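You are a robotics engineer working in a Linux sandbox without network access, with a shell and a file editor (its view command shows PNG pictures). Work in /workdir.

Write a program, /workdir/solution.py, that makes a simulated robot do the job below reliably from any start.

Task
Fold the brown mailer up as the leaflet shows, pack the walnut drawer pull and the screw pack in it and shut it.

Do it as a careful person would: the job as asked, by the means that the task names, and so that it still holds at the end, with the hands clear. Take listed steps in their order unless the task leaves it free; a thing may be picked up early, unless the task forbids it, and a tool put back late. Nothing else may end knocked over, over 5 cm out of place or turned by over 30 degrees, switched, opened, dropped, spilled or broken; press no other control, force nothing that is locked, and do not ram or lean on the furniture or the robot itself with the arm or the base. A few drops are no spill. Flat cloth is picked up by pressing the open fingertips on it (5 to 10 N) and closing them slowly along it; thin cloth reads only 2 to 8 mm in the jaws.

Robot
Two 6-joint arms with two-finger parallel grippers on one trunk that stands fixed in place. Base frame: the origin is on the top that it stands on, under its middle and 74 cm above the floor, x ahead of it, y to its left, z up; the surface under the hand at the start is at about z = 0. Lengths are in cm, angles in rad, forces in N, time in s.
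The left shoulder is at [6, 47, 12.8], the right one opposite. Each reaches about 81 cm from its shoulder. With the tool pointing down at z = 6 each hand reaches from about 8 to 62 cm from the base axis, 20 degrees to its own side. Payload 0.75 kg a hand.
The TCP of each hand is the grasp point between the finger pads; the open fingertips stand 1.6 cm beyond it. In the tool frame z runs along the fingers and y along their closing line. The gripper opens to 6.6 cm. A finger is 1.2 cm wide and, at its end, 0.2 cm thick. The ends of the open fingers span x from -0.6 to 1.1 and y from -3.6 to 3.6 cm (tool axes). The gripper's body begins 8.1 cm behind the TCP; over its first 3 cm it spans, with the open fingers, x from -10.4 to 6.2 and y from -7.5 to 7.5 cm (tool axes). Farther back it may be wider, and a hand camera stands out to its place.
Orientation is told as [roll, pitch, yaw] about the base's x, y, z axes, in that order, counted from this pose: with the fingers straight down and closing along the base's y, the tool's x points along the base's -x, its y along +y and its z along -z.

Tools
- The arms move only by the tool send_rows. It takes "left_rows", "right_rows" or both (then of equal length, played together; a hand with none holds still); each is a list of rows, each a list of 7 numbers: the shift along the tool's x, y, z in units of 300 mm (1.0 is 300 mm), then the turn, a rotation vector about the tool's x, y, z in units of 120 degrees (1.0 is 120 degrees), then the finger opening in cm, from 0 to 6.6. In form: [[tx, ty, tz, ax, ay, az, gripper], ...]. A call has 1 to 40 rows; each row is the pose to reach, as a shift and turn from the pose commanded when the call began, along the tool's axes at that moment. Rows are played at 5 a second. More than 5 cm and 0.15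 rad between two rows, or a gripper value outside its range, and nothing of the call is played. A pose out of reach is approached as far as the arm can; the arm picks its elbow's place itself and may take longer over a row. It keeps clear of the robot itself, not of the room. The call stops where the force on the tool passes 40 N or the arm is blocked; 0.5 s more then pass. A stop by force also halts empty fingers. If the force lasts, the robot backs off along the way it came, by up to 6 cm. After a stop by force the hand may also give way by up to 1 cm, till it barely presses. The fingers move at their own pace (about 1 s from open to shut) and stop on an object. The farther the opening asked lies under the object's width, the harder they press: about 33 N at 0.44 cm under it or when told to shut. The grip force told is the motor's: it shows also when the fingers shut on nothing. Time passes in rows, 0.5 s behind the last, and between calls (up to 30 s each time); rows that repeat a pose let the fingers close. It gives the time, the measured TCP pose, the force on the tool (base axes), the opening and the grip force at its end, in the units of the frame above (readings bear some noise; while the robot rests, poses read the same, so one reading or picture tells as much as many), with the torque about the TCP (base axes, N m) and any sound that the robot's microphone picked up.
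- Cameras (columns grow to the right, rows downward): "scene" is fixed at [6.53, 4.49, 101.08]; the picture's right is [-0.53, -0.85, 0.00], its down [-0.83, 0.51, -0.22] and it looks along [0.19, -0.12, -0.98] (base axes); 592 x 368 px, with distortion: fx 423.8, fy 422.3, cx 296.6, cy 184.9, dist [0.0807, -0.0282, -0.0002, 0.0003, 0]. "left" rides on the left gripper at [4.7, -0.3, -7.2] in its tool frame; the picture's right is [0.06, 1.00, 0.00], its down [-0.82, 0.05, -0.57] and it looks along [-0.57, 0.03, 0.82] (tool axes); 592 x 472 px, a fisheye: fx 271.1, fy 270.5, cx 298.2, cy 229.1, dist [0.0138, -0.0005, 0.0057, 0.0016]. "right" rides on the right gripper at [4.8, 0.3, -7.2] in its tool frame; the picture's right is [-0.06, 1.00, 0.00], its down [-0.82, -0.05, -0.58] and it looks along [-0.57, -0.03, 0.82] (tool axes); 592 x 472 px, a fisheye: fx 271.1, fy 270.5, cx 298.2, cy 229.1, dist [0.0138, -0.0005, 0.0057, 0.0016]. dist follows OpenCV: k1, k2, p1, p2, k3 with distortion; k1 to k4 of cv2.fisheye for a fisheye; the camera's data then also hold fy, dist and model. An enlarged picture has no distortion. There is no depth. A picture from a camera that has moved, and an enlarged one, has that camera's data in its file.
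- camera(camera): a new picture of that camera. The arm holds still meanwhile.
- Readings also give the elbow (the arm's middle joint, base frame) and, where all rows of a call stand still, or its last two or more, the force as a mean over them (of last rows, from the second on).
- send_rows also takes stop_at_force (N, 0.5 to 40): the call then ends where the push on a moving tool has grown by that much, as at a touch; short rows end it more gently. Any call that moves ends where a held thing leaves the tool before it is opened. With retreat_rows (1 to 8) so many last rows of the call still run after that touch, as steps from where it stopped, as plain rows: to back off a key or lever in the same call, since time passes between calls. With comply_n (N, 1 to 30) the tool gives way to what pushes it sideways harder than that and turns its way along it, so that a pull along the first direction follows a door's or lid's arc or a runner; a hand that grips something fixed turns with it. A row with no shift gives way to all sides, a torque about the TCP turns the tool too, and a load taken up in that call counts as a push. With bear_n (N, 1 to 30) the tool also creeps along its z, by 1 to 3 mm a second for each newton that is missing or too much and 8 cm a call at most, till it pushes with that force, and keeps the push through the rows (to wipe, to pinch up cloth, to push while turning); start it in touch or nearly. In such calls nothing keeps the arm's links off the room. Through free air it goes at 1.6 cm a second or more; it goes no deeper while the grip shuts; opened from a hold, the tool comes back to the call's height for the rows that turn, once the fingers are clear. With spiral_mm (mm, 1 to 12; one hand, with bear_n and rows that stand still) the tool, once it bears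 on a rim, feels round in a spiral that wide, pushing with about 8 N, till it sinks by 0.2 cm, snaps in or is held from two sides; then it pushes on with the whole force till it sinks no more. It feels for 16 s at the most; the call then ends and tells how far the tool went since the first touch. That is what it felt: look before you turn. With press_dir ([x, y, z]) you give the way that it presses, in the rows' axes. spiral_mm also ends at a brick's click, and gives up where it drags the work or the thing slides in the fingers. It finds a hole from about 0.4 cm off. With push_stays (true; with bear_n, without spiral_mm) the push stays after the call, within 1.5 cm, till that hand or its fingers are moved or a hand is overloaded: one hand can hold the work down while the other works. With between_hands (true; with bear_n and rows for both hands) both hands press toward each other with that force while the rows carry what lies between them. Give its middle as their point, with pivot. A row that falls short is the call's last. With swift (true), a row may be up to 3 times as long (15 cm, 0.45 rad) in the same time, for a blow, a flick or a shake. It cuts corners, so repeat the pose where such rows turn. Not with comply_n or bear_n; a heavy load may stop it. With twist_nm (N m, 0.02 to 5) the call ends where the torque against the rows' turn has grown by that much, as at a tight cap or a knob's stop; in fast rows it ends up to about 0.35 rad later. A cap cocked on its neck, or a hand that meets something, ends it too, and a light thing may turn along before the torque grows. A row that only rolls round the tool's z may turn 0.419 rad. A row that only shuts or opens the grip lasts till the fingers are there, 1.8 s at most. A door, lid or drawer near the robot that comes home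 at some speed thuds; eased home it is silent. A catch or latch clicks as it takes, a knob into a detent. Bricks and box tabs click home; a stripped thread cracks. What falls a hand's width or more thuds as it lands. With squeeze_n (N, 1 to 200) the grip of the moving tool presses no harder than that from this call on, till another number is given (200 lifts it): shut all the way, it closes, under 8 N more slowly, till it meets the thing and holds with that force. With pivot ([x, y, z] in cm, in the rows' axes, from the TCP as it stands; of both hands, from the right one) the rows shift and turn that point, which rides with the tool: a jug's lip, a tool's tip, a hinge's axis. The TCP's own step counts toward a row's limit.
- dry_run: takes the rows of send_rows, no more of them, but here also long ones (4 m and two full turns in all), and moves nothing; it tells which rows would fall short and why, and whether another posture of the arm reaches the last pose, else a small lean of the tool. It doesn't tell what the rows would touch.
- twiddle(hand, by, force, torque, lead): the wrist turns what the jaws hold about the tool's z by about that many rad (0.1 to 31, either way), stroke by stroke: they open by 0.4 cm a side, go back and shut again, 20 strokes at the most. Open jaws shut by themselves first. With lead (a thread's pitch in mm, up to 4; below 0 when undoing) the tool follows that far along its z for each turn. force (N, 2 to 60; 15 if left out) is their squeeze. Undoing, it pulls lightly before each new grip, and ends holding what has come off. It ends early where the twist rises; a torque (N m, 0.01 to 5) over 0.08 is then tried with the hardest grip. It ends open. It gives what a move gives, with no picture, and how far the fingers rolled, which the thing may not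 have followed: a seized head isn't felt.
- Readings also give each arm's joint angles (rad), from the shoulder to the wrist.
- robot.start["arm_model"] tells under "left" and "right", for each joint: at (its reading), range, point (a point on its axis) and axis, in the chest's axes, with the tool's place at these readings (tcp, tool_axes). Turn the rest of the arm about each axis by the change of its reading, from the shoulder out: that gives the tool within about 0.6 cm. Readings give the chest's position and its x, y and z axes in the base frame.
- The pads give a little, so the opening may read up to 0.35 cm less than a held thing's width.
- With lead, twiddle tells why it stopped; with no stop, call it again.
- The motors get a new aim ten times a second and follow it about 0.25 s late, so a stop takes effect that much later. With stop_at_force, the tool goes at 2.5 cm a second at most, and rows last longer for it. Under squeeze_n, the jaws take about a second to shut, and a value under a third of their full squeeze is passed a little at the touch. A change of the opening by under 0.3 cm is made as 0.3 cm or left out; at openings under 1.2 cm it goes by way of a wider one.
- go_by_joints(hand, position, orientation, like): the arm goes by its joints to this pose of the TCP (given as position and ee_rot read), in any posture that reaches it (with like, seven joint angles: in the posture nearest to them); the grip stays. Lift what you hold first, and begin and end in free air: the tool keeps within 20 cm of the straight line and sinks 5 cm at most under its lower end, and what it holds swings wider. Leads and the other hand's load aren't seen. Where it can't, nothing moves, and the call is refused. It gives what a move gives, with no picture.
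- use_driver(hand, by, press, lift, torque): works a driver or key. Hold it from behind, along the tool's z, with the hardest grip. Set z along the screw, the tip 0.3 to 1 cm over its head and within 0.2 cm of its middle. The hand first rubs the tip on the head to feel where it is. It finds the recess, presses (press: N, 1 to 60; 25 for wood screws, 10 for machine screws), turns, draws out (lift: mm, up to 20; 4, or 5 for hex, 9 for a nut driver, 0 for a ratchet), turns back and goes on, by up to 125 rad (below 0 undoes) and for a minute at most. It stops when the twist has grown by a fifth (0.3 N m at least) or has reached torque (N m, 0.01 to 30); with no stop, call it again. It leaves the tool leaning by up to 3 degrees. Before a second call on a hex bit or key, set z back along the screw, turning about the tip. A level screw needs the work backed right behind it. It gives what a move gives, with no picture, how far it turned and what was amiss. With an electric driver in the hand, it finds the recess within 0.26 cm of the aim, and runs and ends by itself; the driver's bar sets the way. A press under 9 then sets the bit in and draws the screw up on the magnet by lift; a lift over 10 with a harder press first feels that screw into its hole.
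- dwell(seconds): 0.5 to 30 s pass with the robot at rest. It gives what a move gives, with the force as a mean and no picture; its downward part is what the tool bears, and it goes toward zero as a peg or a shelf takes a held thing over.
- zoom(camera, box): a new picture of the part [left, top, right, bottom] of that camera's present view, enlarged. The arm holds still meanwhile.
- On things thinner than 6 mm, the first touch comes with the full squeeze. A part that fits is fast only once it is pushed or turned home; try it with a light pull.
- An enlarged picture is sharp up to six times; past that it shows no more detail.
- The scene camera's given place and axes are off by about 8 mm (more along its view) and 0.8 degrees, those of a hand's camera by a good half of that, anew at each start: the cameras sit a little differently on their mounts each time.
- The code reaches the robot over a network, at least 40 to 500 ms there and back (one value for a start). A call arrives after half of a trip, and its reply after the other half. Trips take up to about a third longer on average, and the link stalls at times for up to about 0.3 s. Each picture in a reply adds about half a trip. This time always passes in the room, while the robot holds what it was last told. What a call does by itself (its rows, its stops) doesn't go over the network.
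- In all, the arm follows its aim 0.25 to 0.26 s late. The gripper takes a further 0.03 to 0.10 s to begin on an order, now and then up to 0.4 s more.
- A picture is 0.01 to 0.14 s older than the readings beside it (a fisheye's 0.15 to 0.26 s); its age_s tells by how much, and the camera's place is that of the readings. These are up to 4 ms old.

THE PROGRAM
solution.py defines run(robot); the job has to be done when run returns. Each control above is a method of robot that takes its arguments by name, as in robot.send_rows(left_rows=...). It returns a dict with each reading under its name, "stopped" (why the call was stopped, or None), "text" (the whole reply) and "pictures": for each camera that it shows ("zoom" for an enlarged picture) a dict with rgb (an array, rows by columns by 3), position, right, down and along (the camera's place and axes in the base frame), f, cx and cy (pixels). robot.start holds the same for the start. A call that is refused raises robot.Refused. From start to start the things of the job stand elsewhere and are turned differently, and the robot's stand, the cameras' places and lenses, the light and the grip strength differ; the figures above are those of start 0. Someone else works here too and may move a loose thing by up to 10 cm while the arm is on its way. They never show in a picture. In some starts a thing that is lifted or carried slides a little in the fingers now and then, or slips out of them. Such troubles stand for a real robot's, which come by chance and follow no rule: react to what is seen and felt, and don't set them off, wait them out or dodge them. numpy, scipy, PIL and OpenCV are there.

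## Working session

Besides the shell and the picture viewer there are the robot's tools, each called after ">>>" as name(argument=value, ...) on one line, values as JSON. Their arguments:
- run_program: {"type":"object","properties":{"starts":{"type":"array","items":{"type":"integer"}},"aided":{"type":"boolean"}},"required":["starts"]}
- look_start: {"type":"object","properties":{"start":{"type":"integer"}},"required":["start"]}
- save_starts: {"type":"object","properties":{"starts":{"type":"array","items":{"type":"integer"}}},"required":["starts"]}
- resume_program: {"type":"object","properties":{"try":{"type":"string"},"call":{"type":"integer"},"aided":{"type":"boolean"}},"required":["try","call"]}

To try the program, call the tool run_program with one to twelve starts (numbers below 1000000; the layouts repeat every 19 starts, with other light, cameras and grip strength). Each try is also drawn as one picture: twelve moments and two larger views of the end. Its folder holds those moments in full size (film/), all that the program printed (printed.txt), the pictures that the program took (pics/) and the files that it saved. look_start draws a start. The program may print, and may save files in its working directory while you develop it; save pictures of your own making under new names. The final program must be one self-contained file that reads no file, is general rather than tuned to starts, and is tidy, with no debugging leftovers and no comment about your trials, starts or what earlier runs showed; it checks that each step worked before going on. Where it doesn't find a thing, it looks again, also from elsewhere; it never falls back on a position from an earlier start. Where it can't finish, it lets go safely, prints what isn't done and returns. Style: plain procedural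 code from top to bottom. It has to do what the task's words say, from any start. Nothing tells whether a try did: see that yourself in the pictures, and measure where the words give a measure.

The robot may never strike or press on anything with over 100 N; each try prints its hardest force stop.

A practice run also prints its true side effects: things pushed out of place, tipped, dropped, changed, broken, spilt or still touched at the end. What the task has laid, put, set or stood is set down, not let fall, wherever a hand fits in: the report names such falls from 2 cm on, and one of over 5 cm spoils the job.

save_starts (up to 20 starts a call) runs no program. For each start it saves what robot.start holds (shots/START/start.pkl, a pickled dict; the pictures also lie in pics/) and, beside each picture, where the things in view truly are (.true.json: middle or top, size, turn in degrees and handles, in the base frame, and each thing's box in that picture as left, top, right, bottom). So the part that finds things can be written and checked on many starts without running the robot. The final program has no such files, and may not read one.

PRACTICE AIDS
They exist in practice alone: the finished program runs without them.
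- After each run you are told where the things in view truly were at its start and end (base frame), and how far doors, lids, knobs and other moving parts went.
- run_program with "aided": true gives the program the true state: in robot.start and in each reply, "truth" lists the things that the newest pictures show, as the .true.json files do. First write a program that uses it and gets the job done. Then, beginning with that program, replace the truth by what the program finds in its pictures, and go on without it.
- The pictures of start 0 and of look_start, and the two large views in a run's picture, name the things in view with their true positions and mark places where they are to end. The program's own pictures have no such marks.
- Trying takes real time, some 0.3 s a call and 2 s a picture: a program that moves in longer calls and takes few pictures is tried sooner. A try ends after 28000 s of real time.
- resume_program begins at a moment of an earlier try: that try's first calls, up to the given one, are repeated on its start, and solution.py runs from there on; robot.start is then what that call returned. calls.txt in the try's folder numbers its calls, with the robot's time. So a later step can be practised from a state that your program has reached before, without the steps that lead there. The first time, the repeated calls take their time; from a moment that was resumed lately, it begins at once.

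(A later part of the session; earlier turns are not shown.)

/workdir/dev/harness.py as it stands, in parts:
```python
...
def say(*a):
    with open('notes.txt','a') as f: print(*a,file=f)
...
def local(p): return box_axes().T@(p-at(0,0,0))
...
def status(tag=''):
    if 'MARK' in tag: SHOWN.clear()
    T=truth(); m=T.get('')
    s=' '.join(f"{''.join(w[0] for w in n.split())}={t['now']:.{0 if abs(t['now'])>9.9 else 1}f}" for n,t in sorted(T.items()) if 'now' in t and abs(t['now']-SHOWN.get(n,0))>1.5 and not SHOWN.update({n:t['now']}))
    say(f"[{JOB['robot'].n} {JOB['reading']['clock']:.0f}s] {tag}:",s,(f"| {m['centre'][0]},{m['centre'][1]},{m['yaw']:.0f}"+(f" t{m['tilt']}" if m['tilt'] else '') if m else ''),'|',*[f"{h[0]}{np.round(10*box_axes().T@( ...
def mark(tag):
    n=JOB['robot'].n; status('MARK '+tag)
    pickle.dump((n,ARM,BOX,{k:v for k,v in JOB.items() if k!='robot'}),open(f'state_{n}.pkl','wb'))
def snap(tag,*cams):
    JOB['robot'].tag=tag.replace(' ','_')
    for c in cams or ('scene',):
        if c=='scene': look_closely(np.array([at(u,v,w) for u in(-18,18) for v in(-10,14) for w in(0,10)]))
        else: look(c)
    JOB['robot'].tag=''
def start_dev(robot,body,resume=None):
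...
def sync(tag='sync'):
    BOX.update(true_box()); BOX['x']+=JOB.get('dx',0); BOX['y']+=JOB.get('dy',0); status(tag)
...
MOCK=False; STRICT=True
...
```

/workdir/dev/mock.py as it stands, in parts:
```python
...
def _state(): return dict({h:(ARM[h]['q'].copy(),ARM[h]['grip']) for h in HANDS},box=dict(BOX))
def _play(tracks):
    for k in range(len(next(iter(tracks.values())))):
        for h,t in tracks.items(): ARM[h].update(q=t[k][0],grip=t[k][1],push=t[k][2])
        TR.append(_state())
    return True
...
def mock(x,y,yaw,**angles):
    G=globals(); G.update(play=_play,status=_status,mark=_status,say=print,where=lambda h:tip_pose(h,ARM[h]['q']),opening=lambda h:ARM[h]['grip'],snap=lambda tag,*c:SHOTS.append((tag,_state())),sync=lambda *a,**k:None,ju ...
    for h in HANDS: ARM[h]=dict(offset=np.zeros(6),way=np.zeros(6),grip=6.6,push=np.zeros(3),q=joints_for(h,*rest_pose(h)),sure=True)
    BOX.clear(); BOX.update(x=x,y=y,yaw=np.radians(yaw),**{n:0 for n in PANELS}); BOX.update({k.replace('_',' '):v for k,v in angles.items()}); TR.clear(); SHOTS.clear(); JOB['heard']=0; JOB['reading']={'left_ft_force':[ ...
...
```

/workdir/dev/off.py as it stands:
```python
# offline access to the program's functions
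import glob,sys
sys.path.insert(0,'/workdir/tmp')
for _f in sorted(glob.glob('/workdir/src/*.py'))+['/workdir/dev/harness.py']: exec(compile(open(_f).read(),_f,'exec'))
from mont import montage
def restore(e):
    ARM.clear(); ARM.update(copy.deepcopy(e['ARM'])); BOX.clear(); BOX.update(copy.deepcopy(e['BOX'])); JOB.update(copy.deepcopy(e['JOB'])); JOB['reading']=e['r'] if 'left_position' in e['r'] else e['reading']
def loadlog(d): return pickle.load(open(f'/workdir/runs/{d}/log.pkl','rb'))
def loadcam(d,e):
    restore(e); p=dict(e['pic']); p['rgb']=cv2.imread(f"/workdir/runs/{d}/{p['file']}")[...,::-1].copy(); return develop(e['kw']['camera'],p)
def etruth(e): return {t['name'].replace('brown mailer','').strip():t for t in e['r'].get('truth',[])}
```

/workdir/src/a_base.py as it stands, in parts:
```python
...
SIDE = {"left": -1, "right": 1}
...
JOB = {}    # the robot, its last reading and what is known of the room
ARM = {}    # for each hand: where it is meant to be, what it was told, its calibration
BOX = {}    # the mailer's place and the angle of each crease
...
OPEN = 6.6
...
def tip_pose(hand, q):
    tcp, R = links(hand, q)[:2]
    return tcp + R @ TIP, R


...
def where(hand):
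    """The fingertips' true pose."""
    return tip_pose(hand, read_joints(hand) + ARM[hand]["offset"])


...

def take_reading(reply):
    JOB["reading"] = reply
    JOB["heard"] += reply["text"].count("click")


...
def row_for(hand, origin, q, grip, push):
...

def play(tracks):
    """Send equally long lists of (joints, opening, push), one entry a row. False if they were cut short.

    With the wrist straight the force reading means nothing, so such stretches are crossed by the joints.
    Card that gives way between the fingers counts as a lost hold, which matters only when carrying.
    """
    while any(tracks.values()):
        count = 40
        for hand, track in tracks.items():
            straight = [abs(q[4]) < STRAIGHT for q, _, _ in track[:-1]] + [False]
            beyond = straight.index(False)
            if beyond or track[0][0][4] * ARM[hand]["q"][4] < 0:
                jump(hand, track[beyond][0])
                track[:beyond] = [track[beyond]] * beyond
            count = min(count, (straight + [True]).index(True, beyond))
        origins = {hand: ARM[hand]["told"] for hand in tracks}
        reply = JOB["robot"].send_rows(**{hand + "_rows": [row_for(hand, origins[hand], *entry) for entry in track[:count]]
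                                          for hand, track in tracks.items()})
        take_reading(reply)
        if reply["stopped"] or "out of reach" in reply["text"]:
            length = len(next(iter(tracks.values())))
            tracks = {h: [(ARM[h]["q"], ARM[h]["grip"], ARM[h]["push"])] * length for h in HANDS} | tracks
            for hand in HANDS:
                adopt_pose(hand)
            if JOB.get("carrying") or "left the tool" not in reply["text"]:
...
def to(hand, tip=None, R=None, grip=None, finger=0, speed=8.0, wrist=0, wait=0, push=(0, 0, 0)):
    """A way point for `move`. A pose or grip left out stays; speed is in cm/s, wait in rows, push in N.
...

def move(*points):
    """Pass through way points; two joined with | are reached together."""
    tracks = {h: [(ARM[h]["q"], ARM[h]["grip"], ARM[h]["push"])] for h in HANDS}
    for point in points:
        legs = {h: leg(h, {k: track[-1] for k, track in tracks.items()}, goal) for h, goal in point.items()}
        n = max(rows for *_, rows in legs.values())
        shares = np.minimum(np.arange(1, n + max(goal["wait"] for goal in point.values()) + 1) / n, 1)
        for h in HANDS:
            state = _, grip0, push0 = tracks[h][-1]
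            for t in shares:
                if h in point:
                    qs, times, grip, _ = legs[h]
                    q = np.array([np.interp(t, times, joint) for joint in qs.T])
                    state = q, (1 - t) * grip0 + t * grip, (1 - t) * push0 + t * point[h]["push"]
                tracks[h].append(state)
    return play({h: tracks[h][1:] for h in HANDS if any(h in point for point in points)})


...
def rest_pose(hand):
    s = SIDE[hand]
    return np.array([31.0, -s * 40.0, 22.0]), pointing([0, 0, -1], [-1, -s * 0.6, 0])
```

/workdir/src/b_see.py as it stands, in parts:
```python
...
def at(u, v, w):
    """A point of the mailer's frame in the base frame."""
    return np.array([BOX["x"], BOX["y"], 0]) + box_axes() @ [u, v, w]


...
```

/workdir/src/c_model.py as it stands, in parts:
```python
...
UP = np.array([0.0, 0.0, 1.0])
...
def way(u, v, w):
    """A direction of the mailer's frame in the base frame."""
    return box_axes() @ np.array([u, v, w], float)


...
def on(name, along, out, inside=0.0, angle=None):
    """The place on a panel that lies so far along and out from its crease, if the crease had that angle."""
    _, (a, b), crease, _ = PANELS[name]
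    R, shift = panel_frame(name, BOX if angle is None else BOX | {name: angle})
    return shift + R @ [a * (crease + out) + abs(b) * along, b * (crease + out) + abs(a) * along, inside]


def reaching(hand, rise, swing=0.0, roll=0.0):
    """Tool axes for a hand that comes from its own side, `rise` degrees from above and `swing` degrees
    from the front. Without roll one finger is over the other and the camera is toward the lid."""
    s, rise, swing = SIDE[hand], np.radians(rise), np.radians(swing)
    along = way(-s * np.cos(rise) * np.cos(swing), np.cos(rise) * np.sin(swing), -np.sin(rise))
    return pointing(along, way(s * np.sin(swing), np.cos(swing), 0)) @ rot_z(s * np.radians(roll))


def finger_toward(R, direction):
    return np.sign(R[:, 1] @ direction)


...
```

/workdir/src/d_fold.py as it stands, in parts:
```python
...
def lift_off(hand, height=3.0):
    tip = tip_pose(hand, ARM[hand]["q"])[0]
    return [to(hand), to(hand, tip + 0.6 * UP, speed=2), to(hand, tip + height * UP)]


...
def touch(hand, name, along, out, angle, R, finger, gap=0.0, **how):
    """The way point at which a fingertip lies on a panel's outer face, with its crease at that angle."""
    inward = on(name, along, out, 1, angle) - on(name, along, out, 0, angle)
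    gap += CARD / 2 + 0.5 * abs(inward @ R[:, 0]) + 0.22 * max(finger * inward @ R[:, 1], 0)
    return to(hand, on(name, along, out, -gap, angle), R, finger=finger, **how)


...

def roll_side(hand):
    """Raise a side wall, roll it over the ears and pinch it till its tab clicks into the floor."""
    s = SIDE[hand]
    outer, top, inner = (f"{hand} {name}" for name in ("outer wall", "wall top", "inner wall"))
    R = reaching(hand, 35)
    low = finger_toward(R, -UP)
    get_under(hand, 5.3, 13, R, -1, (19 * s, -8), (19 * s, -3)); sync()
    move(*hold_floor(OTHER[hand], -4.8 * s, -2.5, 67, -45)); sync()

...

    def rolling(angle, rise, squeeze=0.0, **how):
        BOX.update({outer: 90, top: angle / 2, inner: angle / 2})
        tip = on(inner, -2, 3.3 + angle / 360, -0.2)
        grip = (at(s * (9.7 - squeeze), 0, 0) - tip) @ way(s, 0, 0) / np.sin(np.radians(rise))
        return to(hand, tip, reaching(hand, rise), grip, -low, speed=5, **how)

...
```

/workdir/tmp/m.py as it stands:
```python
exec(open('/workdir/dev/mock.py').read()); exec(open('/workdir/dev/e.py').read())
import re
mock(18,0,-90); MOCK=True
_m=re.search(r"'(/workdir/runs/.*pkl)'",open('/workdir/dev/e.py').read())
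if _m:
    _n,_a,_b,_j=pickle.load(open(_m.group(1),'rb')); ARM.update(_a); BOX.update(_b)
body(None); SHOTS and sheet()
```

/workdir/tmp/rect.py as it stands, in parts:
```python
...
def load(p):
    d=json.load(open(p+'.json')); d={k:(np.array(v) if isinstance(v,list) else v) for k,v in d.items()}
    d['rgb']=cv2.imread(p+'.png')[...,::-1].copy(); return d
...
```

```bash
cd /workdir && ./see 5 360
```

```text
runs/035_start7
[155 386s] sync: lbe=91 lfe=90 rbe=92 rfe=91 rlw=6.1 | 17.6,0.8,-90 | l[1 0 0] r[ 0  0 -1]
[161 405s] pinch: bw=81 fw=88 | 17.5,0.8,-90 | l[ 0  1 -1]g0.24 r[ 1 -1 -1]
[162 406s] tipped: bw=80 | 17.6,0.8,-90 t13 | l[ 0  0 -1]g0.24 r[-1 -1  1]
[164 408s] in:  | 17.6,0.8,-90 t14 | l[0 0 0]g0.24 r[ 1 -1  0]
[165 413s] let down: fw=85 row=3.2 | 17.5,0.9,-89 t4 | l[ 0  0 -1] r[0 0 0]
[165 413s] sync:  | 17.5,0.9,-89 t4 | l[ 0  0 -1] r[0 0 0]
[166 417s] sync: riw=2.1 row=5.4 rwt=2.5 | 17.5,1.0,-89 | l[ 0  1 -1] r[0 0 0]
[167 419s] 60: riw=6.4 row=52 rwt=7.6 | 17.5,1.0,-89 | l[-1  1 -1] r[ 1 -1 -2]
[168 425s] 100: rfe=97 riw=9.0 row=91 rwt=11 | 17.5,1.0,-89 | l[-1  1 -1] r[ 1  0 -1]
[169 427s] down: rfe=91 riw=1.4 row=49 rwt=1.4 | 17.5,1.0,-89 | l[-1  1 -1] r[-1  1 -1]
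[169 427s] MARK raised: bw=79 fw=84 lbe=91 lfe=90 rfe=91 rlw=6.1 row=49 | 17.5,1.0,-89 | l[-1  1 -1] r[-1  1 -1]
[172 434s] again: rbe=92 | 17.5,1.0,-89 | l[-1  1 -1] r[ 1 -1 -1]
[173 436s] 90: riw=2.8 row=86 rwt=3.3 | 17.5,1.0,-89 | l[-1  1 -1] r[ 1  0 -1]
[174 437s] roll 25: rfe=93 riw=9.4 row=91 rwt=12 | 17.5,1.0,-89 | l[-1  1 -1] r[2 0 0]
[175 438s] roll 50: rbe=96 rfe=104 riw=13 rwt=30 | 17.5,1.0,-89 | l[-1  1 -1] r[0 1 1]
[176 439s] roll 75: rbe=93 rfe=94 rwt=54 | 17.5,1.0,-89 | l[-1  1 -1] r[-2  1  3]
[177 440s] roll 100: rbe=97 rfe=92 riw=16 rwt=72 | 17.5,1.0,-89 | l[-1  1 -1] r[-2  1  4]
[178 442s] roll 125: rfe=95 riw=43 rwt=75 | 17.5,1.0,-89 | l[-1  1 -1] r[-2  0  2]
[179 443s] roll 150: rbe=92 rfe=91 riw=77 rwt=72 | 17.5,1.0,-89 | l[-1  1 -1] r[-1  0  2]
  ! 181 stopped in row 2 (right hand): the held thing left the tool; the commanded pose is now the measured one
[181 445s] roll 175: rbe=90 riw=104 rwt=68 | 17.5,1.0,-89 | l[0 0 0] r[0 0 0]
[183 447s] pinched: rfe=90 riw=111 | 17.6,1.0,-89 | l[0 0 0] r[1 1 0]g0.84
[186 453s] sync: riw=61 row=52 rwt=39 | 17.5,0.5,-88 | l[-1  0 -2] r[0 0 0]
[186 453s] MARK right: fw=84 lbe=91 lfe=90 rbe=89 rfe=89 riw=61 rlw=6.1 row=52 rwt=39 | 17.5,0.5,-88 | l[-1  0 -2] r[0 0 0]
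[191 466s] pinch: bw=80 fw=88 | 17.4,0.6,-88 | l[ 0 -1  0] r[ 1  0 -2]g0.24
[192 468s] tipped:  | 17.5,0.6,-88 t14 | l[ 2 -1  1] r[ 0  0 -1]g0.22
[194 470s] in:  | 17.5,0.6,-88 t14 | l[ 0 -1 -1] r[ 0  0 -1]g0.22
[195 474s] let down: fw=85 low=3.2 | 17.3,0.5,-89 t1 | l[0 0 0] r[ 1  0 -1]
[195 474s] sync:  | 17.3,0.5,-89 t1 | l[0 0 0] r[ 1  0 -1]
[196 479s] sync: bw=78 liw=2.2 low=5.6 lwt=2.7 | 17.4,0.4,-89 | l[1 0 1] r[1 0 0]
[197 481s] 60: liw=6.1 low=52 lwt=7.3 | 17.4,0.4,-89 | l[-1  1 -2] r[ 1  0 -1]
[198 486s] 100: lfe=94 liw=8.9 low=91 lwt=11 | 17.4,0.4,-89 | l[ 0  1 -1] r[ 1  0 -1]
[199 489s] down: lfe=90 liw=1.4 low=49 lwt=1.4 | 17.4,0.4,-89 | l[1 0 0] r[ 1  0 -1]
[199 489s] MARK raised: bw=78 fw=85 lfe=90 low=49 rbe=89 rfe=89 riw=61 row=51 rwt=39 | 17.4,0.4,-89 | l[1 0 0] r[ 1  0 -1]
[202 496s] again: lbe=91 | 17.4,0.4,-89 | l[-1  0 -1] r[ 1  0 -1]
[203 498s] 90: liw=2.7 low=85 lwt=3.3 | 17.4,0.4,-89 | l[-1  0  0] r[ 2  0 -1]
[204 499s] roll 25: liw=9.7 low=91 lwt=12 | 17.4,0.4,-89 | l[-1  1  0] r[ 2  0 -1]
[205 500s] roll 50: lbe=95 lfe=101 liw=13 lwt=30 | 17.4,0.4,-89 | l[1 1 2] r[ 2  0 -1]
[206 501s] roll 75: lbe=92 lfe=91 lwt=53 | 17.4,0.4,-89 | l[2 1 3] r[ 2  0 -1]
[207 502s] roll 100: lbe=94 liw=15 lwt=74 | 17.4,0.4,-89 | l[1 1 4] r[ 2  0 -1]
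[208 503s] roll 125: lbe=99 lfe=99 liw=42 | 17.4,0.4,-89 | l[2 1 3] r[ 2  0 -1]
  ! 209 stopped in row 2 (left hand): the held thing left the tool; the commanded pose is now the measured one
[209 504s] roll 150: lbe=95 lfe=93 liw=79 lwt=69 | 17.4,0.4,-89 | l[0 0 0] r[0 0 0]
  ! 211 stopped in row 2 (left hand): the held thing left the tool; the commanded pose is now the measured one
[211 506s] roll 175: lbe=90 lfe=90 liw=104 lwt=66 | 17.4,0.5,-89 | l[0 0 0] r[0 0 0]
[213 508s] pinched: liw=113 | 17.5,0.4,-89 | l[-2  0 -1]g0.84 r[0 0 0]
[216 514s] sync: lbe=88 liw=62 low=52 lwt=38 | 17.4,0.6,-89 | l[-1  1 -1] r[ 1  0 -2]
[216 514s] MARK left: fw=84 lbe=88 lfe=89 liw=62 low=52 lwt=38 rbe=89 rfe=89 riw=60 row=51 rwt=38 | 17.4,0.6,-89 | l[-1  1 -1] r[ 1  0 -2]
```

View /workdir/tmp/a.png

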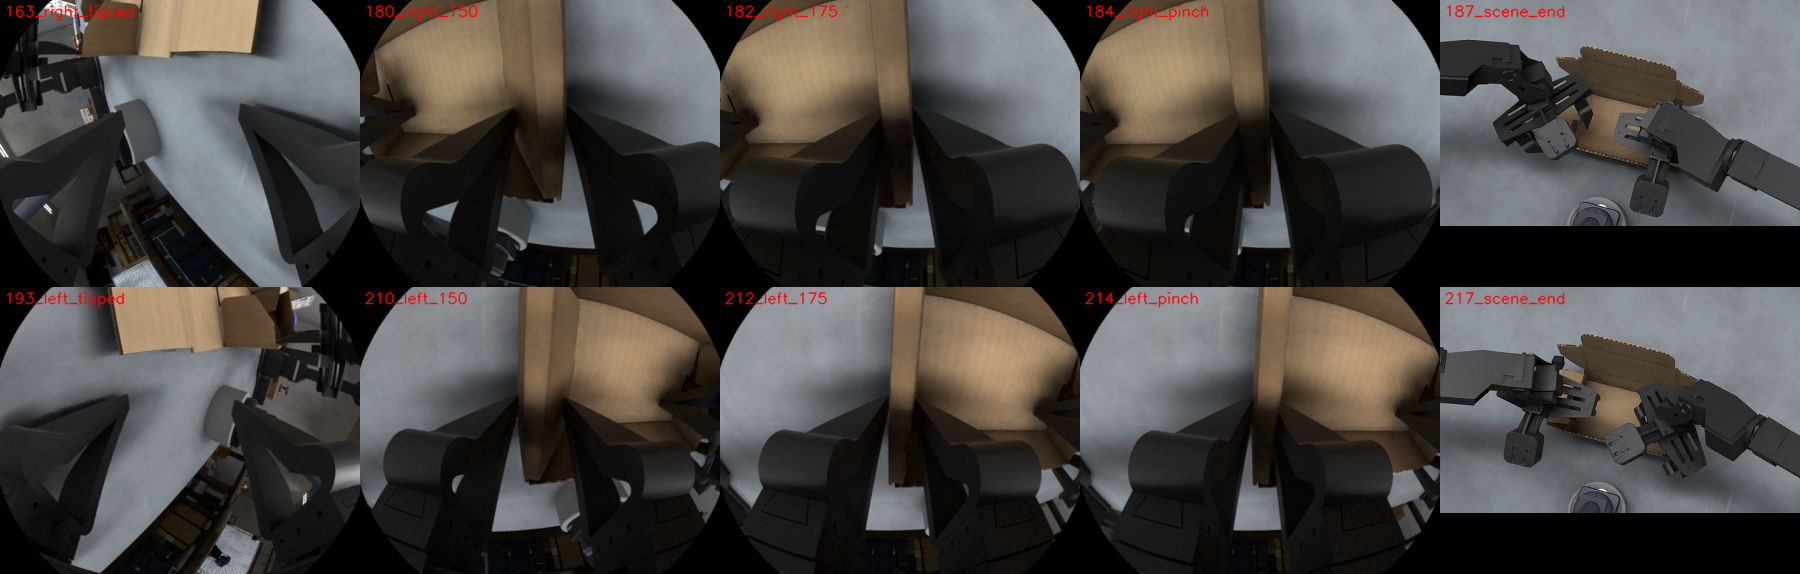

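```bash
cd /workdir && cat > st <<'E'
#!/usr/bin/env python3
# st run call : write state_<call>.pkl from the run's log
import pickle,sys
d,n=sys.argv[1],int(sys.argv[2]); e=[e for e in pickle.load(open(f'/workdir/runs/{d}/log.pkl','rb')) if e['n']==n][0]
j=pickle.load(open('/workdir/runs/016_start7/state_40.pkl','rb'))[3] if 'scene' not in e else e['scene']
import glob
f=glob.glob(f'/workdir/runs/{d}/state_*.pkl')
if f: j=pickle.load(open(f[0],'rb'))[3]
j.update(e['JOB']); j['reading']=e['r'] if 'left_position' in e['r'] else e['reading']
pickle.dump((n,e['ARM'],e['BOX'],j),open(f'/workdir/runs/{d}/state_{n}.pkl','wb')); print(e['name'])
E
chmod +x st; ./st 035_start7 184
python3 - <<'E'
s=open('/workdir/src/a_base.py').read()
old=s[s.index('        reply = JOB["robot"].send_rows('):s.index('        take_reading(reply)\n        if reply["stopped"] or')]
new='''        rows = {hand + "_rows": [row_for(hand, origins[hand], *entry) for entry in track[:count]] for hand, track in tracks.items()}
        reply = JOB["robot"].send_rows(**rows, **options)
'''
s=s.replace(old,new).replace("def play(tracks):","def play(tracks, **options):").replace("def move(*points):","def move(*points, **options):").replace("for point in points)})\n","for point in points)}, **options)\n")
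open('/workdir/src/a_base.py','w').write(s)
s=open('/workdir/dev/mock.py').read()
s=s.replace("def _play(tracks):","def _play(tracks,**k):")
open('/workdir/dev/mock.py','w').write(s)
E
cat > dev/e.py <<'E'
L,Rr='left','right'
def st(t): status(t); say('   F',JOB['reading']['right_ft_force'],JOB['reading'].get('right_gripper_force'),local(where(Rr)[0]))
def body(robot):
    p=tip_pose(Rr,ARM[Rr]['q'])[0]
    move(to(Rr,grip=0,wait=3),squeeze_n=7); st('sq7')
    for F in(6,12,18):
        move(to(Rr,p-0.3*UP,push=-F*UP,wait=2)); st(f'push {F}')
    move(to(Rr)); p=where(Rr)[0]
    move(to(Rr,p,reaching(Rr,81),wait=1)); st('lean')
    move(to(Rr,grip=0,wait=3),squeeze_n=200); st('full')
    for r in(86,91,96,100):
        move(to(Rr,p,reaching(Rr,r),wait=1)); st(f'rise {r}')
    move(to(Rr,p,reaching(Rr,88),3,wait=2)); st('open')
def run(robot): start_dev(robot,body,'/workdir/runs/035_start7/state_184.pkl')
E
python3 tmp/m.py | cut -c1-90 | grep rise; ./mk dev/e.py
```

```text
camera
rise 86: 0.4s [-0.6  0.7  1.5] [ 0.   0.9 -1.9]  | l.fin+/f-0.0 r.fin-/rwt-0.1 r.fin-/riw-
rise 91: 0.4s [-0.6  0.7  1.5] [-0.   1.  -1.8] rpole=4.74 hands=3.69 | l.fin+/f-0.0 r.fin
rise 96: 0.4s [-0.6  0.7  1.5] [-0.   1.1 -1.8] rpole=3.79 hands=3.31 | l.fin+/f-0.0 r.fin
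rise 100: 0.4s [-0.6  0.7  1.5] [-0.   1.2 -1.8] rpole=3.17 hands=2.81 | l.fin+/f-0.0 r.fi
```

>>> resume_program(try="035_start7", call=184, aided=true)

```text
start 7: the program ran to its end; ended at 463 s after 12 calls; force stops 0; side effects: order box right side is still touched; order box right inner is still touched; picture: runs/036_start7/film.png
truly, at the start (base frame, cm): brown mailer middle [22.4, 2.1, 0.2], turned -79.0 degrees; walnut drawer pull middle [21.8, -26.9, 1.3], turned -45.0 degrees; brown mailer inside top [22.8, 2.2, 0.3], turned -79.0 degrees; screw pack middle [35.0, -23.5, 1.1], turned -108.0 degrees; brown mailer lid middle [37.6, 4.9, 0.2], turned to -0.0 degrees (shut 90.0, open 0.0); brown mailer back wall middle [30.1, 3.5, 0.2], turned to -0.0 degrees (shut 90.0, open 0.0); brown mailer right lid wing middle [39.5, -5.0, 0.2], turned to 0.0 degrees (shut 90.0, open 0.0); brown mailer right back ear middle [32.0, -7.5, 0.2], turned to 0.0 degrees (shut 90.0, open 0.0); brown mailer tuck flap middle [44.7, 6.3, 0.2], turned to -0.0 degrees (shut 90.0, open 0.0); brown mailer left lid wing middle [35.8, 14.9, 0.2], turned to 0.0 degrees (shut 90.0, open 0.0); brown mailer left back ear middle [27.9, 14.5, 0.2], turned to 0.0 degrees (shut 90.0, open 0.0); brown mailer right outer wall middle [24.6, -9.7, 0.2], turned to -0.0 degrees (shut 90.0, open 0.0); brown mailer right wall top middle [25.2, -12.7, 0.2], turned to -0.0 degrees (shut 90.0, open 0.0); brown mailer left outer wall middle [20.2, 13.9, 0.2], turned to -0.0 degrees (shut 90.0, open 0.0); brown mailer right inner wall middle [25.7, -15.5, 0.2], turned to 0.0 degrees (shut 90.0, open 0.0); mailer leaflet middle [61.2, 6.6, 13.3], turned -93.0 degrees
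truly, at the end (base frame, cm): brown mailer middle [17.6, -0.5, 0.2], turned -89.0 degrees; walnut drawer pull middle [31.4, -45.1, 1.3], turned 0.0 degrees; brown mailer inside top [18.0, -0.5, 0.3], turned -89.0 degrees; screw pack middle [38.8, -37.1, 1.1], turned -160.0 degrees; brown mailer right front ear middle [14.5, -9.6, 2.9], turned to 89.3 degrees (shut 90.0, open 0.0); brown mailer left front ear middle [14.2, 8.4, 2.9], turned to 89.7 degrees (shut 90.0, open 0.0); brown mailer right inner wall middle [17.7, -8.4, 3.5], turned to 100.1 degrees (shut 90.0, open 0.0); brown mailer right outer wall middle [17.7, -9.9, 2.9], turned to 88.2 degrees (shut 90.0, open 0.0); brown mailer right wall top middle [17.7, -9.7, 5.7], turned to 56.4 degrees (shut 90.0, open 0.0); brown mailer right back ear middle [21.0, -9.5, 3.0], turned to 89.1 degrees (shut 90.0, open 0.0); brown mailer left outer wall middle [17.4, 11.5, 0.2], turned to 0.3 degrees (shut 90.0, open 0.0); brown mailer left back ear middle [20.7, 8.5, 3.0], turned to 90.5 degrees (shut 90.0, open 0.0); brown mailer left wall top middle [17.3, 14.5, 0.2], turned to -0.6 degrees (shut 90.0, open 0.0); brown mailer front wall middle [12.1, -0.6, 2.8], turned to 83.9 degrees (shut 90.0, open 0.0); brown mailer left inner wall middle [17.3, 17.4, 0.2], turned to 0.6 degrees (shut 90.0, open 0.0); brown mailer back wall middle [23.1, -0.4, 2.8], turned to 81.8 degrees (shut 90.0, open 0.0)
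truly, parts that move: brown mailer lid turns from 90 (shut) to 0 (open) degrees: -0 at the start, -0.1 to -0 on the way, -0.1 at the end; brown mailer back wall turns from 90 (shut) to 0 (open) degrees: -0 at the start, -0 to 81.9 on the way, 81.8 at the end; brown mailer right lid wing turns from 90 (shut) to 0 (open) degrees: 0 at the start, 0 to 6.1 on the way, 6.1 at the end; brown mailer right back ear turns from 90 (shut) to 0 (open) degrees: 0 at the start, 0 to 98.1 on the way, 89.1 at the end; brown mailer tuck flap turns from 90 (shut) to 0 (open) degrees: -0 at the start, -0 to 0.2 on the way, 0.2 at the end; brown mailer left lid wing turns from 90 (shut) to 0 (open) degrees: 0 at the start, 0 to 0.8 on the way, 0.8 at the end; brown mailer left back ear turns from 90 (shut) to 0 (open) degrees: 0 at the start, 0 to 90.8 on the way, 90.5 at the end; brown mailer right outer wall turns from 90 (shut) to 0 (open) degrees: -0 at the start, -0.2 to 91.5 on the way, 88.2 at the end
```

```bash
cd /workdir && ./see 5 360
```

```text
runs/036_start7
[185 448s] sq7: fw=84 lbe=91 lfe=90 rbe=90 rfe=90 riw=112 rlw=6.1 row=90 rwt=68 | 17.6,1.0,-89 | l[0 0 0] r[1 1 0]g0.90
   F [0.6, -4.6, 5.1] 8.4 [ 8.8  -1.98  2.01]
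[186 450s] push 6:  | 17.6,1.1,-89 | l[0 0 0] r[1 1 2]g0.90
   F [0.6, 1.0, 13.1] 8.6 [ 8.77 -1.97  1.93]
[187 451s] push 12:  | 17.6,1.0,-89 | l[0 0 0] r[ 1  0 -3]g0.92
   F [1.0, 5.1, 9.5] 5.3 [ 8.81 -2.    1.48]
[188 453s] push 18: bw=82 | 17.4,0.5,-89 | l[0 0 0] r[  8  -2 -12]g0.90
   F [1.7, 5.0, 7.4] 5.6 [ 9.43 -2.25  0.55]
[190 456s] lean:  | 17.4,0.1,-89 | l[1 0 1] r[ 2 -1 -3]g1.10
   F [1.9, 8.5, -4.9] 8.0 [ 9.61 -2.34  0.63]
[191 457s] full:  | 17.3,0.0,-89 t1 | l[ 2 -1  2] r[ 4 -1 -3]g0.95
   F [1.9, 6.3, -6.1] 32.7 [ 9.78 -2.32  0.63]
[192 458s] rise 86: rwt=70 | 17.4,0.2,-89 t1 | l[2 0 2] r[ 2 -1 -2]g0.84
   F [-1.2, -5.9, -1.0] 32.9 [ 9.62 -2.32  0.69]
[193 459s] rise 91: riw=109 | 17.4,0.4,-89 t1 | l[2 0 2] r[ 0 -1 -1]g0.81
   F [-2.8, -6.6, 0.9] 32.7 [ 9.41 -2.31  0.86]
[194 460s] rise 96: rwt=73 | 17.5,0.6,-89 t1 | l[2 0 2] r[-1  0  1]g0.86
   F [-1.5, -7.5, 2.1] 32.7 [ 9.32 -2.19  0.99]
[195 461s] rise 100: low=2.2 riw=106 rwt=75 | 17.5,0.7,-89 t2 | l[2 0 2] r[-2  1  3]g0.90
   F [-2.2, -8.6, 4.5] 32.5 [ 9.22 -2.17  1.22]
[196 463s] open: low=0.3 riw=100 row=88 rwt=56 | 17.6,-0.5,-89 | l[2 0 2] r[1 0 0]
   F [2.4, 9.5, -2.3] 1.4 [ 9.47 -2.22  0.97]
```

```bash
cd /workdir && python3 - <<'E'
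s=open('src/d_fold.py').read()
a=s.index("    def rolling(")
s=s[:a].rstrip()+'''


def roll_over(hand):
    s = SIDE[hand]
    outer, top, inner = (f"{hand} {name}" for name in ("outer wall", "wall top", "inner wall"))

    def pushing(angle, back=0.0, **how):
        return to(hand, on(outer, -2, 11, 0, angle) + way(s * (0.4 + back), 0, -1.8), reaching(hand, 64), 0, **how)

    move(pushing(52, 3, speed=18, wrist=1), pushing(52)); status('again')
    move(*[pushing(a, speed=5) for a in (65, 78, 90)]); status('90')
    BOX[outer] = 90
    for BOX[top], BOX[inner], out, rise, behind in ((15, 10, 3.2, 64, 9.7), (40, 12, 2.8, 64, 9.7), (65, 12, 2.3, 64, 9.7), (90, 12, 2, 66, 9.6),
                                                    (100, 25, 2.2, 72, 9.5), (100, 50, 3, 80, 9.5), (95, 75, 3.8, 86, 9.5)):
        tip, R = on(inner, -2, out, -0.2), reaching(hand, rise)
        grip = (at(s * behind, 0, 0) - tip) @ way(s, 0, 0) / np.sin(np.radians(rise))
        move(to(hand, tip, R, grip, finger_toward(R, way(-s, 0, 0)), speed=3)); status(f'roll {BOX[top]} {BOX[inner]}')
    move(to(hand, grip=0, wait=4)); status('pinched'); snap('pinch', hand)
    move(to(hand, grip=3, wait=2), *lift_off(hand, 7))
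    BOX[top] = BOX[inner] = 90


'''
s=s.replace("def roll_side","def raise_side")
open('src/d_fold.py','w').write(s)
E
cat > dev/e.py <<'E'
L,Rr='left','right'
def body(robot):
    roll_over(Rr); move(*lift_off(L,8)); sync(); mark('right')
    if JOB['heard'] or MOCK:
        raise_side(L); roll_over(L); move(*lift_off(Rr,8)); sync(); mark('left')
    move(to(L,*rest_pose(L),speed=18,wrist=1),to(Rr,*rest_pose(Rr),speed=18,wrist=1)); snap('end','scene'); mark('end')
def run(robot): start_dev(robot,body,'/workdir/runs/035_start7/state_169.pkl')
E
python3 tmp/m.py | cut -c1-140 | head -11; ./mk dev/e.py
```

```text
again: 3.4s [-0.5  0.7  1.4] [ 0.3  0.6 -2.3] rq5=0.07 | l.fin+/f-0.0 r.fin-/riw-0.1
90: 1.8s [-0.5  0.7  1.4] [ 0.2  0.7 -2.1]  | l.fin+/f-0.0
roll 15 10: 0.4s [-0.5  0.7  1.4] [ 0.2  0.6 -2.1]  | l.fin+/f-0.0
roll 40 12: 0.6s [-0.5  0.7  1.4] [ 0.3  0.6 -2.1]  | l.fin+/f-0.0
roll 65 12: 0.6s [-0.5  0.7  1.4] [ 0.3  0.5 -2.1]  | l.fin+/f-0.0
roll 90 12: 0.4s [-0.5  0.7  1.4] [ 0.3  0.5 -2.1]  | l.fin+/f-0.0
roll 100 25: 0.4s [-0.5  0.7  1.4] [ 0.2  0.7 -2. ]  | l.fin+/f-0.0
roll 100 50: 0.4s [-0.5  0.7  1.4] [ 0.1  0.8 -1.9]  | l.fin+/f-0.0
roll 95 75: 0.4s [-0.5  0.7  1.4] [ 0.   0.9 -1.9] hands=3.86 | l.fin+/f-0.0
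pinched: 1.2s [-0.5  0.7  1.4] [ 0.   0.9 -1.9] hands=3.86 | l.fin+/f-0.0 r.fin-/rwt-0.1 r.fin-/riw-0.5 r.fin+/rfe-0.3 r.fin+/row-0.5 r.fin+
right: 4.2s [-0.4  1.   1.3] [ 0.   1.1 -1.8] hands=3.47 |
```

>>> resume_program(try="035_start7", call=169, aided=true)

```text
start 7: the program ran to its end; ended at 463 s after 18 calls; force stops 0; side effects: none; picture: runs/037_start7/film.png
truly, at the start (base frame, cm): brown mailer middle [22.4, 2.1, 0.2], turned -79.0 degrees; walnut drawer pull middle [21.8, -26.9, 1.3], turned -45.0 degrees; brown mailer inside top [22.8, 2.2, 0.3], turned -79.0 degrees; screw pack middle [35.0, -23.5, 1.1], turned -108.0 degrees; brown mailer lid middle [37.6, 4.9, 0.2], turned to -0.0 degrees (shut 90.0, open 0.0); brown mailer back wall middle [30.1, 3.5, 0.2], turned to -0.0 degrees (shut 90.0, open 0.0); brown mailer right lid wing middle [39.5, -5.0, 0.2], turned to 0.0 degrees (shut 90.0, open 0.0); brown mailer right back ear middle [32.0, -7.5, 0.2], turned to 0.0 degrees (shut 90.0, open 0.0); brown mailer tuck flap middle [44.7, 6.3, 0.2], turned to -0.0 degrees (shut 90.0, open 0.0); brown mailer left lid wing middle [35.8, 14.9, 0.2], turned to 0.0 degrees (shut 90.0, open 0.0); brown mailer left back ear middle [27.9, 14.5, 0.2], turned to 0.0 degrees (shut 90.0, open 0.0); brown mailer right outer wall middle [24.6, -9.7, 0.2], turned to -0.0 degrees (shut 90.0, open 0.0); brown mailer right wall top middle [25.2, -12.7, 0.2], turned to -0.0 degrees (shut 90.0, open 0.0); brown mailer left outer wall middle [20.2, 13.9, 0.2], turned to -0.0 degrees (shut 90.0, open 0.0); brown mailer right inner wall middle [25.7, -15.5, 0.2], turned to 0.0 degrees (shut 90.0, open 0.0); mailer leaflet middle [61.2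, 6.6, 13.3], turned -93.0 degrees
truly, at the end (base frame, cm): brown mailer middle [17.5, 0.5, 0.2], turned -88.0 degrees; walnut drawer pull middle [31.4, -45.1, 1.3], turned 0.0 degrees; brown mailer inside top [17.9, 0.5, 0.3], turned -88.0 degrees; screw pack middle [38.8, -37.1, 1.1], turned -160.0 degrees; brown mailer left lid wing middle [24.1, 10.8, 10.4], turned to 0.8 degrees (shut 90.0, open 0.0); brown mailer right lid wing middle [24.5, -9.4, 10.4], turned to 6.1 degrees (shut 90.0, open 0.0); brown mailer left inner wall middle [17.0, 18.4, 0.3], turned to 0.7 degrees (shut 90.0, open 0.0); brown mailer right wall top middle [17.9, -12.1, 4.7], turned to 37.9 degrees (shut 90.0, open 0.0); brown mailer left wall top middle [17.1, 15.5, 0.2], turned to -0.6 degrees (shut 90.0, open 0.0); brown mailer right inner wall middle [17.8, -9.8, 6.2], turned to 61.6 degrees (shut 90.0, open 0.0); brown mailer left back ear middle [20.6, 9.6, 3.0], turned to 90.6 degrees (shut 90.0, open 0.0); brown mailer left outer wall middle [17.2, 12.5, 0.2], turned to 0.9 degrees (shut 90.0, open 0.0); brown mailer right outer wall middle [17.9, -10.5, 2.3], turned to 51.8 degrees (shut 90.0, open 0.0); brown mailer right back ear middle [21.2, -8.4, 3.0], turned to 88.5 degrees (shut 90.0, open 0.0); brown mailer tuck flap middle [25.6, 0.7, 17.5], turned to 0.2 degrees (shut 90.0, open 0.0); brown mailer left front ear middle [14.1, 9.4, 2.9], turned to 89.9 degrees (shut 90.0, open 0.0)
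truly, parts that move: brown mailer lid turns from 90 (shut) to 0 (open) degrees: -0 at the start, -0.1 to -0 on the way, -0.1 at the end; brown mailer back wall turns from 90 (shut) to 0 (open) degrees: -0 at the start, -0 to 81.9 on the way, 78.6 at the end; brown mailer right lid wing turns from 90 (shut) to 0 (open) degrees: 0 at the start, 0 to 6.1 on the way, 6.1 at the end; brown mailer right back ear turns from 90 (shut) to 0 (open) degrees: 0 at the start, 0 to 97.3 on the way, 88.5 at the end; brown mailer tuck flap turns from 90 (shut) to 0 (open) degrees: -0 at the start, -0 to 0.2 on the way, 0.2 at the end; brown mailer left lid wing turns from 90 (shut) to 0 (open) degrees: 0 at the start, 0 to 0.8 on the way, 0.8 at the end; brown mailer left back ear turns from 90 (shut) to 0 (open) degrees: 0 at the start, 0 to 90.8 on the way, 90.6 at the end; brown mailer right outer wall turns from 90 (shut) to 0 (open) degrees: -0 at the start, -0.2 to 91.6 on the way, 51.8 at the end
```

```bash
cd /workdir && ./see 3 500
```

```text
runs/037_start7
[172 434s] again: fw=84 lbe=91 lfe=90 rbe=92 rfe=91 rlw=6.1 row=49 | 17.5,1.0,-89 | l[-1  1 -1] r[ 1 -1 -1]
[173 436s] 90: riw=2.1 row=86 rwt=3.0 | 17.5,1.0,-89 | l[-1  1 -1] r[ 1  0 -1]
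[174 437s] roll 15 10: rfe=93 riw=9.6 row=91 rwt=12 | 17.5,1.0,-89 | l[-1  1 -1] r[ 1  1 -1]
[175 439s] roll 40 12: rbe=97 rfe=106 riw=13 rwt=34 | 17.5,1.0,-89 | l[-1  1 -1] r[0 1 1]
[176 440s] roll 65 12: rbe=92 rfe=92 rwt=58 | 17.5,1.0,-89 | l[-1  1 -1] r[-3  1  4]
[177 441s] roll 90 12: rbe=95 riw=18 rwt=72 | 17.5,1.0,-89 | l[-1  1 -1] r[-3  1  5]
[178 442s] roll 100 25: rbe=97 riw=43 rwt=75 | 17.5,1.0,-89 | l[-1  1 -1] r[-3  1  4]g3.08
  ! 179 stopped in row 2 (right hand): the held thing left the tool; the commanded pose is now the measured one
[179 444s] roll 100 50: rbe=89 rfe=89 riw=81 row=88 rwt=70 | 17.5,1.0,-89 | l[0 0 0] r[0 0 0]
  ! 180 stopped in row 2 (right hand): the held thing left the tool; the commanded pose is now the measured one
[180 445s] roll 95 75: riw=101 rwt=66 | 17.6,1.0,-89 | l[0 0 0] r[0 0 0]
[181 447s] pinched: riw=113 row=90 | 17.6,1.1,-89 | l[0 0 0] r[3 0 0]g0.88
[184 453s] sync: riw=62 row=52 rwt=38 | 17.5,0.5,-88 | l[-1  0 -2] r[ 2 -1  0]
[184 453s] MARK right: fw=84 lbe=91 lfe=90 rbe=88 rfe=90 riw=62 rlw=6.1 row=52 rwt=38 | 17.5,0.5,-88 | l[-1  0 -2] r[ 2 -1  0]
[187 463s] MARK end: lbe=91 lfe=90 rbe=88 riw=62 rlw=6.1 row=52 rwt=38 | 17.5,0.5,-88 | l[-1  1  0] r[ 2 -1  1]
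```

```bash
cd /workdir && cat > dev/e.py <<'E'
L,Rr='left','right'
def body(robot):
    W='back wall'; R=reaching(Rr,30,-36,126); f=finger_toward(reaching(Rr,35,5,180),-UP)
    B=lambda a,**k: touch(Rr,W,6,10.8,a,R,f,**k)
    move(to(Rr,on(W,10,12,0,60),R,OPEN,f,speed=18,wrist=1),B(70),B(100,wait=10)); snap('n',Rr); status('nudge'); move(B(70),to(Rr,on(W,16,12,0,60),finger=f)); snap('n',Rr); mark('nudged')
    roll_over(Rr); move(*lift_off(L,8)); sync(); mark('right')
def run(robot): start_dev(robot,body,'/workdir/runs/035_start7/state_169.pkl')
E
python3 tmp/m.py | cut -c1-140 | head -3; ./mk dev/e.py
```

```text
nudge: 10.4s [-0.5  0.7  1.4] [ 1.2  1.1 -1.4] rq5=0.07 | l.fin+/f-0.0 r.fin-/l-1.0 r.fin-/tf-0.1 r.fin-/rlw-1.0
nudged: 2.2s [-0.5  0.7  1.4] [ 1.1  1.4 -1.6]  | l.fin+/f-0.0
again: 4.6s [-0.5  0.7  1.4] [ 0.3  0.6 -2.3]  | l.fin+/f-0.0 r.fin-/riw-0.1
```

>>> resume_program(try="035_start7", call=169, aided=true)

```text
start 7: the program ran to its end; ended at 469 s after 20 calls; force stops 0; side effects: none; picture: runs/038_start7/film.png
truly, at the start (base frame, cm): brown mailer middle [22.4, 2.1, 0.2], turned -79.0 degrees; walnut drawer pull middle [21.8, -26.9, 1.3], turned -45.0 degrees; brown mailer inside top [22.8, 2.2, 0.3], turned -79.0 degrees; screw pack middle [35.0, -23.5, 1.1], turned -108.0 degrees; brown mailer lid middle [37.6, 4.9, 0.2], turned to -0.0 degrees (shut 90.0, open 0.0); brown mailer back wall middle [30.1, 3.5, 0.2], turned to -0.0 degrees (shut 90.0, open 0.0); brown mailer right lid wing middle [39.5, -5.0, 0.2], turned to 0.0 degrees (shut 90.0, open 0.0); brown mailer right back ear middle [32.0, -7.5, 0.2], turned to 0.0 degrees (shut 90.0, open 0.0); brown mailer tuck flap middle [44.7, 6.3,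 0.2], turned to -0.0 degrees (shut 90.0, open 0.0); brown mailer left lid wing middle [35.8, 14.9, 0.2], turned to 0.0 degrees (shut 90.0, open 0.0); brown mailer left back ear middle [27.9, 14.5, 0.2], turned to 0.0 degrees (shut 90.0, open 0.0); brown mailer right outer wall middle [24.6, -9.7, 0.2], turned to -0.0 degrees (shut 90.0, open 0.0); brown mailer right wall top middle [25.2, -12.7, 0.2], turned to -0.0 degrees (shut 90.0, open 0.0); brown mailer left outer wall middle [20.2, 13.9, 0.2], turned to -0.0 degrees (shut 90.0, open 0.0); brown mailer right inner wall middle [25.7, -15.5, 0.2], turned to 0.0 degrees (shut 90.0, open 0.0); mailer leaflet middle [61.2, 6.6, 13.3], turned -93.0 degrees
truly, at the end (base frame, cm): brown mailer middle [17.3, 0.6, 0.2], turned -90.0 degrees; walnut drawer pull middle [31.4, -45.1, 1.3], turned 0.0 degrees; brown mailer inside top [17.7, 0.6, 0.3], turned -90.0 degrees; screw pack middle [38.8, -37.1, 1.1], turned -160.0 degrees; brown mailer right inner wall middle [17.3, -9.9, 6.5], turned to 40.1 degrees (shut 90.0, open 0.0); brown mailer right wall top middle [17.3, -12.0, 4.7], turned to 51.4 degrees (shut 90.0, open 0.0); brown mailer left front ear middle [14.1, 9.5, 2.9], turned to 89.9 degrees (shut 90.0, open 0.0); brown mailer right front ear middle [14.1, -8.5, 2.9], turned to 88.8 degrees (shut 90.0, open 0.0); brown mailer right lid wing middle [23.6, -9.5, 10.5], turned to 6.1 degrees (shut 90.0, open 0.0); brown mailer right outer wall middle [17.3, -10.4, 2.2], turned to 51.6 degrees (shut 90.0, open 0.0); brown mailer right back ear middle [20.6, -8.5, 2.9], turned to 88.7 degrees (shut 90.0, open 0.0); brown mailer left back ear middle [20.6, 9.5, 2.9], turned to 90.6 degrees (shut 90.0, open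 0.0); brown mailer front wall middle [11.9, 0.5, 2.8], turned to 84.0 degrees (shut 90.0, open 0.0); brown mailer left lid wing middle [23.7, 10.7, 10.4], turned to 0.8 degrees (shut 90.0, open 0.0); brown mailer left outer wall middle [17.3, 12.6, 0.2], turned to 0.8 degrees (shut 90.0, open 0.0); brown mailer lid middle [23.8, 0.6, 10.4], turned to 1.0 degrees (shut 90.0, open 0.0)
truly, parts that move: brown mailer lid turns from 90 (shut) to 0 (open) degrees: -0 at the start, -0.1 to 1.4 on the way, 1 at the end; brown mailer back wall turns from 90 (shut) to 0 (open) degrees: -0 at the start, -0 to 83.9 on the way, 83.8 at the end; brown mailer right lid wing turns from 90 (shut) to 0 (open) degrees: 0 at the start, 0 to 6.1 on the way, 6.1 at the end; brown mailer right back ear turns from 90 (shut) to 0 (open) degrees: 0 at the start, 0 to 96.9 on the way, 88.7 at the end; brown mailer tuck flap turns from 90 (shut) to 0 (open) degrees: -0 at the start, -0 to 0.2 on the way, 0.2 at the end; brown mailer left lid wing turns from 90 (shut) to 0 (open) degrees: 0 at the start, 0 to 0.8 on the way, 0.8 at the end; brown mailer left back ear turns from 90 (shut) to 0 (open) degrees: 0 at the start, 0 to 90.7 on the way, 90.6 at the end; brown mailer right outer wall turns from 90 (shut) to 0 (open) degrees: -0 at the start, -0 to 91 on the way, 51.6 at the end
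```

```bash
cd /workdir && ./see 3 500
```

```text
runs/038_start7
[174 441s] nudge: fw=84 lbe=91 lfe=90 rbe=92 rlw=6.1 | 17.4,1.0,-90 | l[-1  0 -1] r[ 1 10  1]
[176 444s] MARK nudged: bw=83 fw=84 lbe=91 lfe=90 rbe=92 rlw=6.1 | 17.4,1.0,-90 | l[-1  0 -1] r[1 1 1]
[177 449s] again: rfe=91 row=49 | 17.4,1.0,-90 | l[-1  0 -1] r[ 1 -1 -1]
[178 452s] 90: riw=3.3 row=85 rwt=3.8 | 17.4,1.0,-90 | l[-1  0 -1] r[ 1  0 -1]
[179 453s] roll 15 10: riw=9.4 row=91 rwt=12 | 17.4,1.0,-90 | l[-1  0 -1] r[2 1 0]
[180 454s] roll 40 12: rbe=96 rfe=97 riw=12 rwt=35 | 17.4,1.0,-90 | l[-1  0 -1] r[-1  1  2]
[181 455s] roll 65 12: rbe=92 rfe=91 row=88 rwt=62 | 17.4,1.0,-90 | l[-1  0 -1] r[-2  1  3]
[182 456s] roll 90 12: riw=9.9 rwt=86 | 17.4,1.0,-90 | l[-1  0 -1] r[-1  1  3]
[183 457s] roll 100 25: rbe=97 rfe=96 riw=27 row=91 rwt=88 | 17.4,1.0,-90 | l[-1  0 -1] r[-2  1  4]
  ! 184 stopped in row 2 (right hand): the held thing left the tool; the commanded pose is now the measured one
[184 459s] roll 100 50: rbe=89 rfe=89 riw=56 row=88 rwt=90 | 17.4,1.0,-90 | l[0 0 0] r[0 0 0]
[185 461s] roll 95 75: riw=70 | 17.4,1.0,-90 | l[0 0 0] r[-2  2  7]g1.87
[186 463s] pinched: riw=74 | 17.4,1.0,-90 | l[0 0 0] r[-2  2  7]g1.76
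[189 469s] sync: riw=40 row=52 rwt=51 | 17.3,0.6,-90 | l[-1  0 -3] r[ 0 -1 -1]
[189 469s] MARK right: fw=84 lbe=91 lfe=90 rbe=89 rfe=89 riw=40 rlw=6.1 row=52 rwt=51 | 17.3,0.6,-90 | l[-1  0 -3] r[ 0 -1 -1]
```

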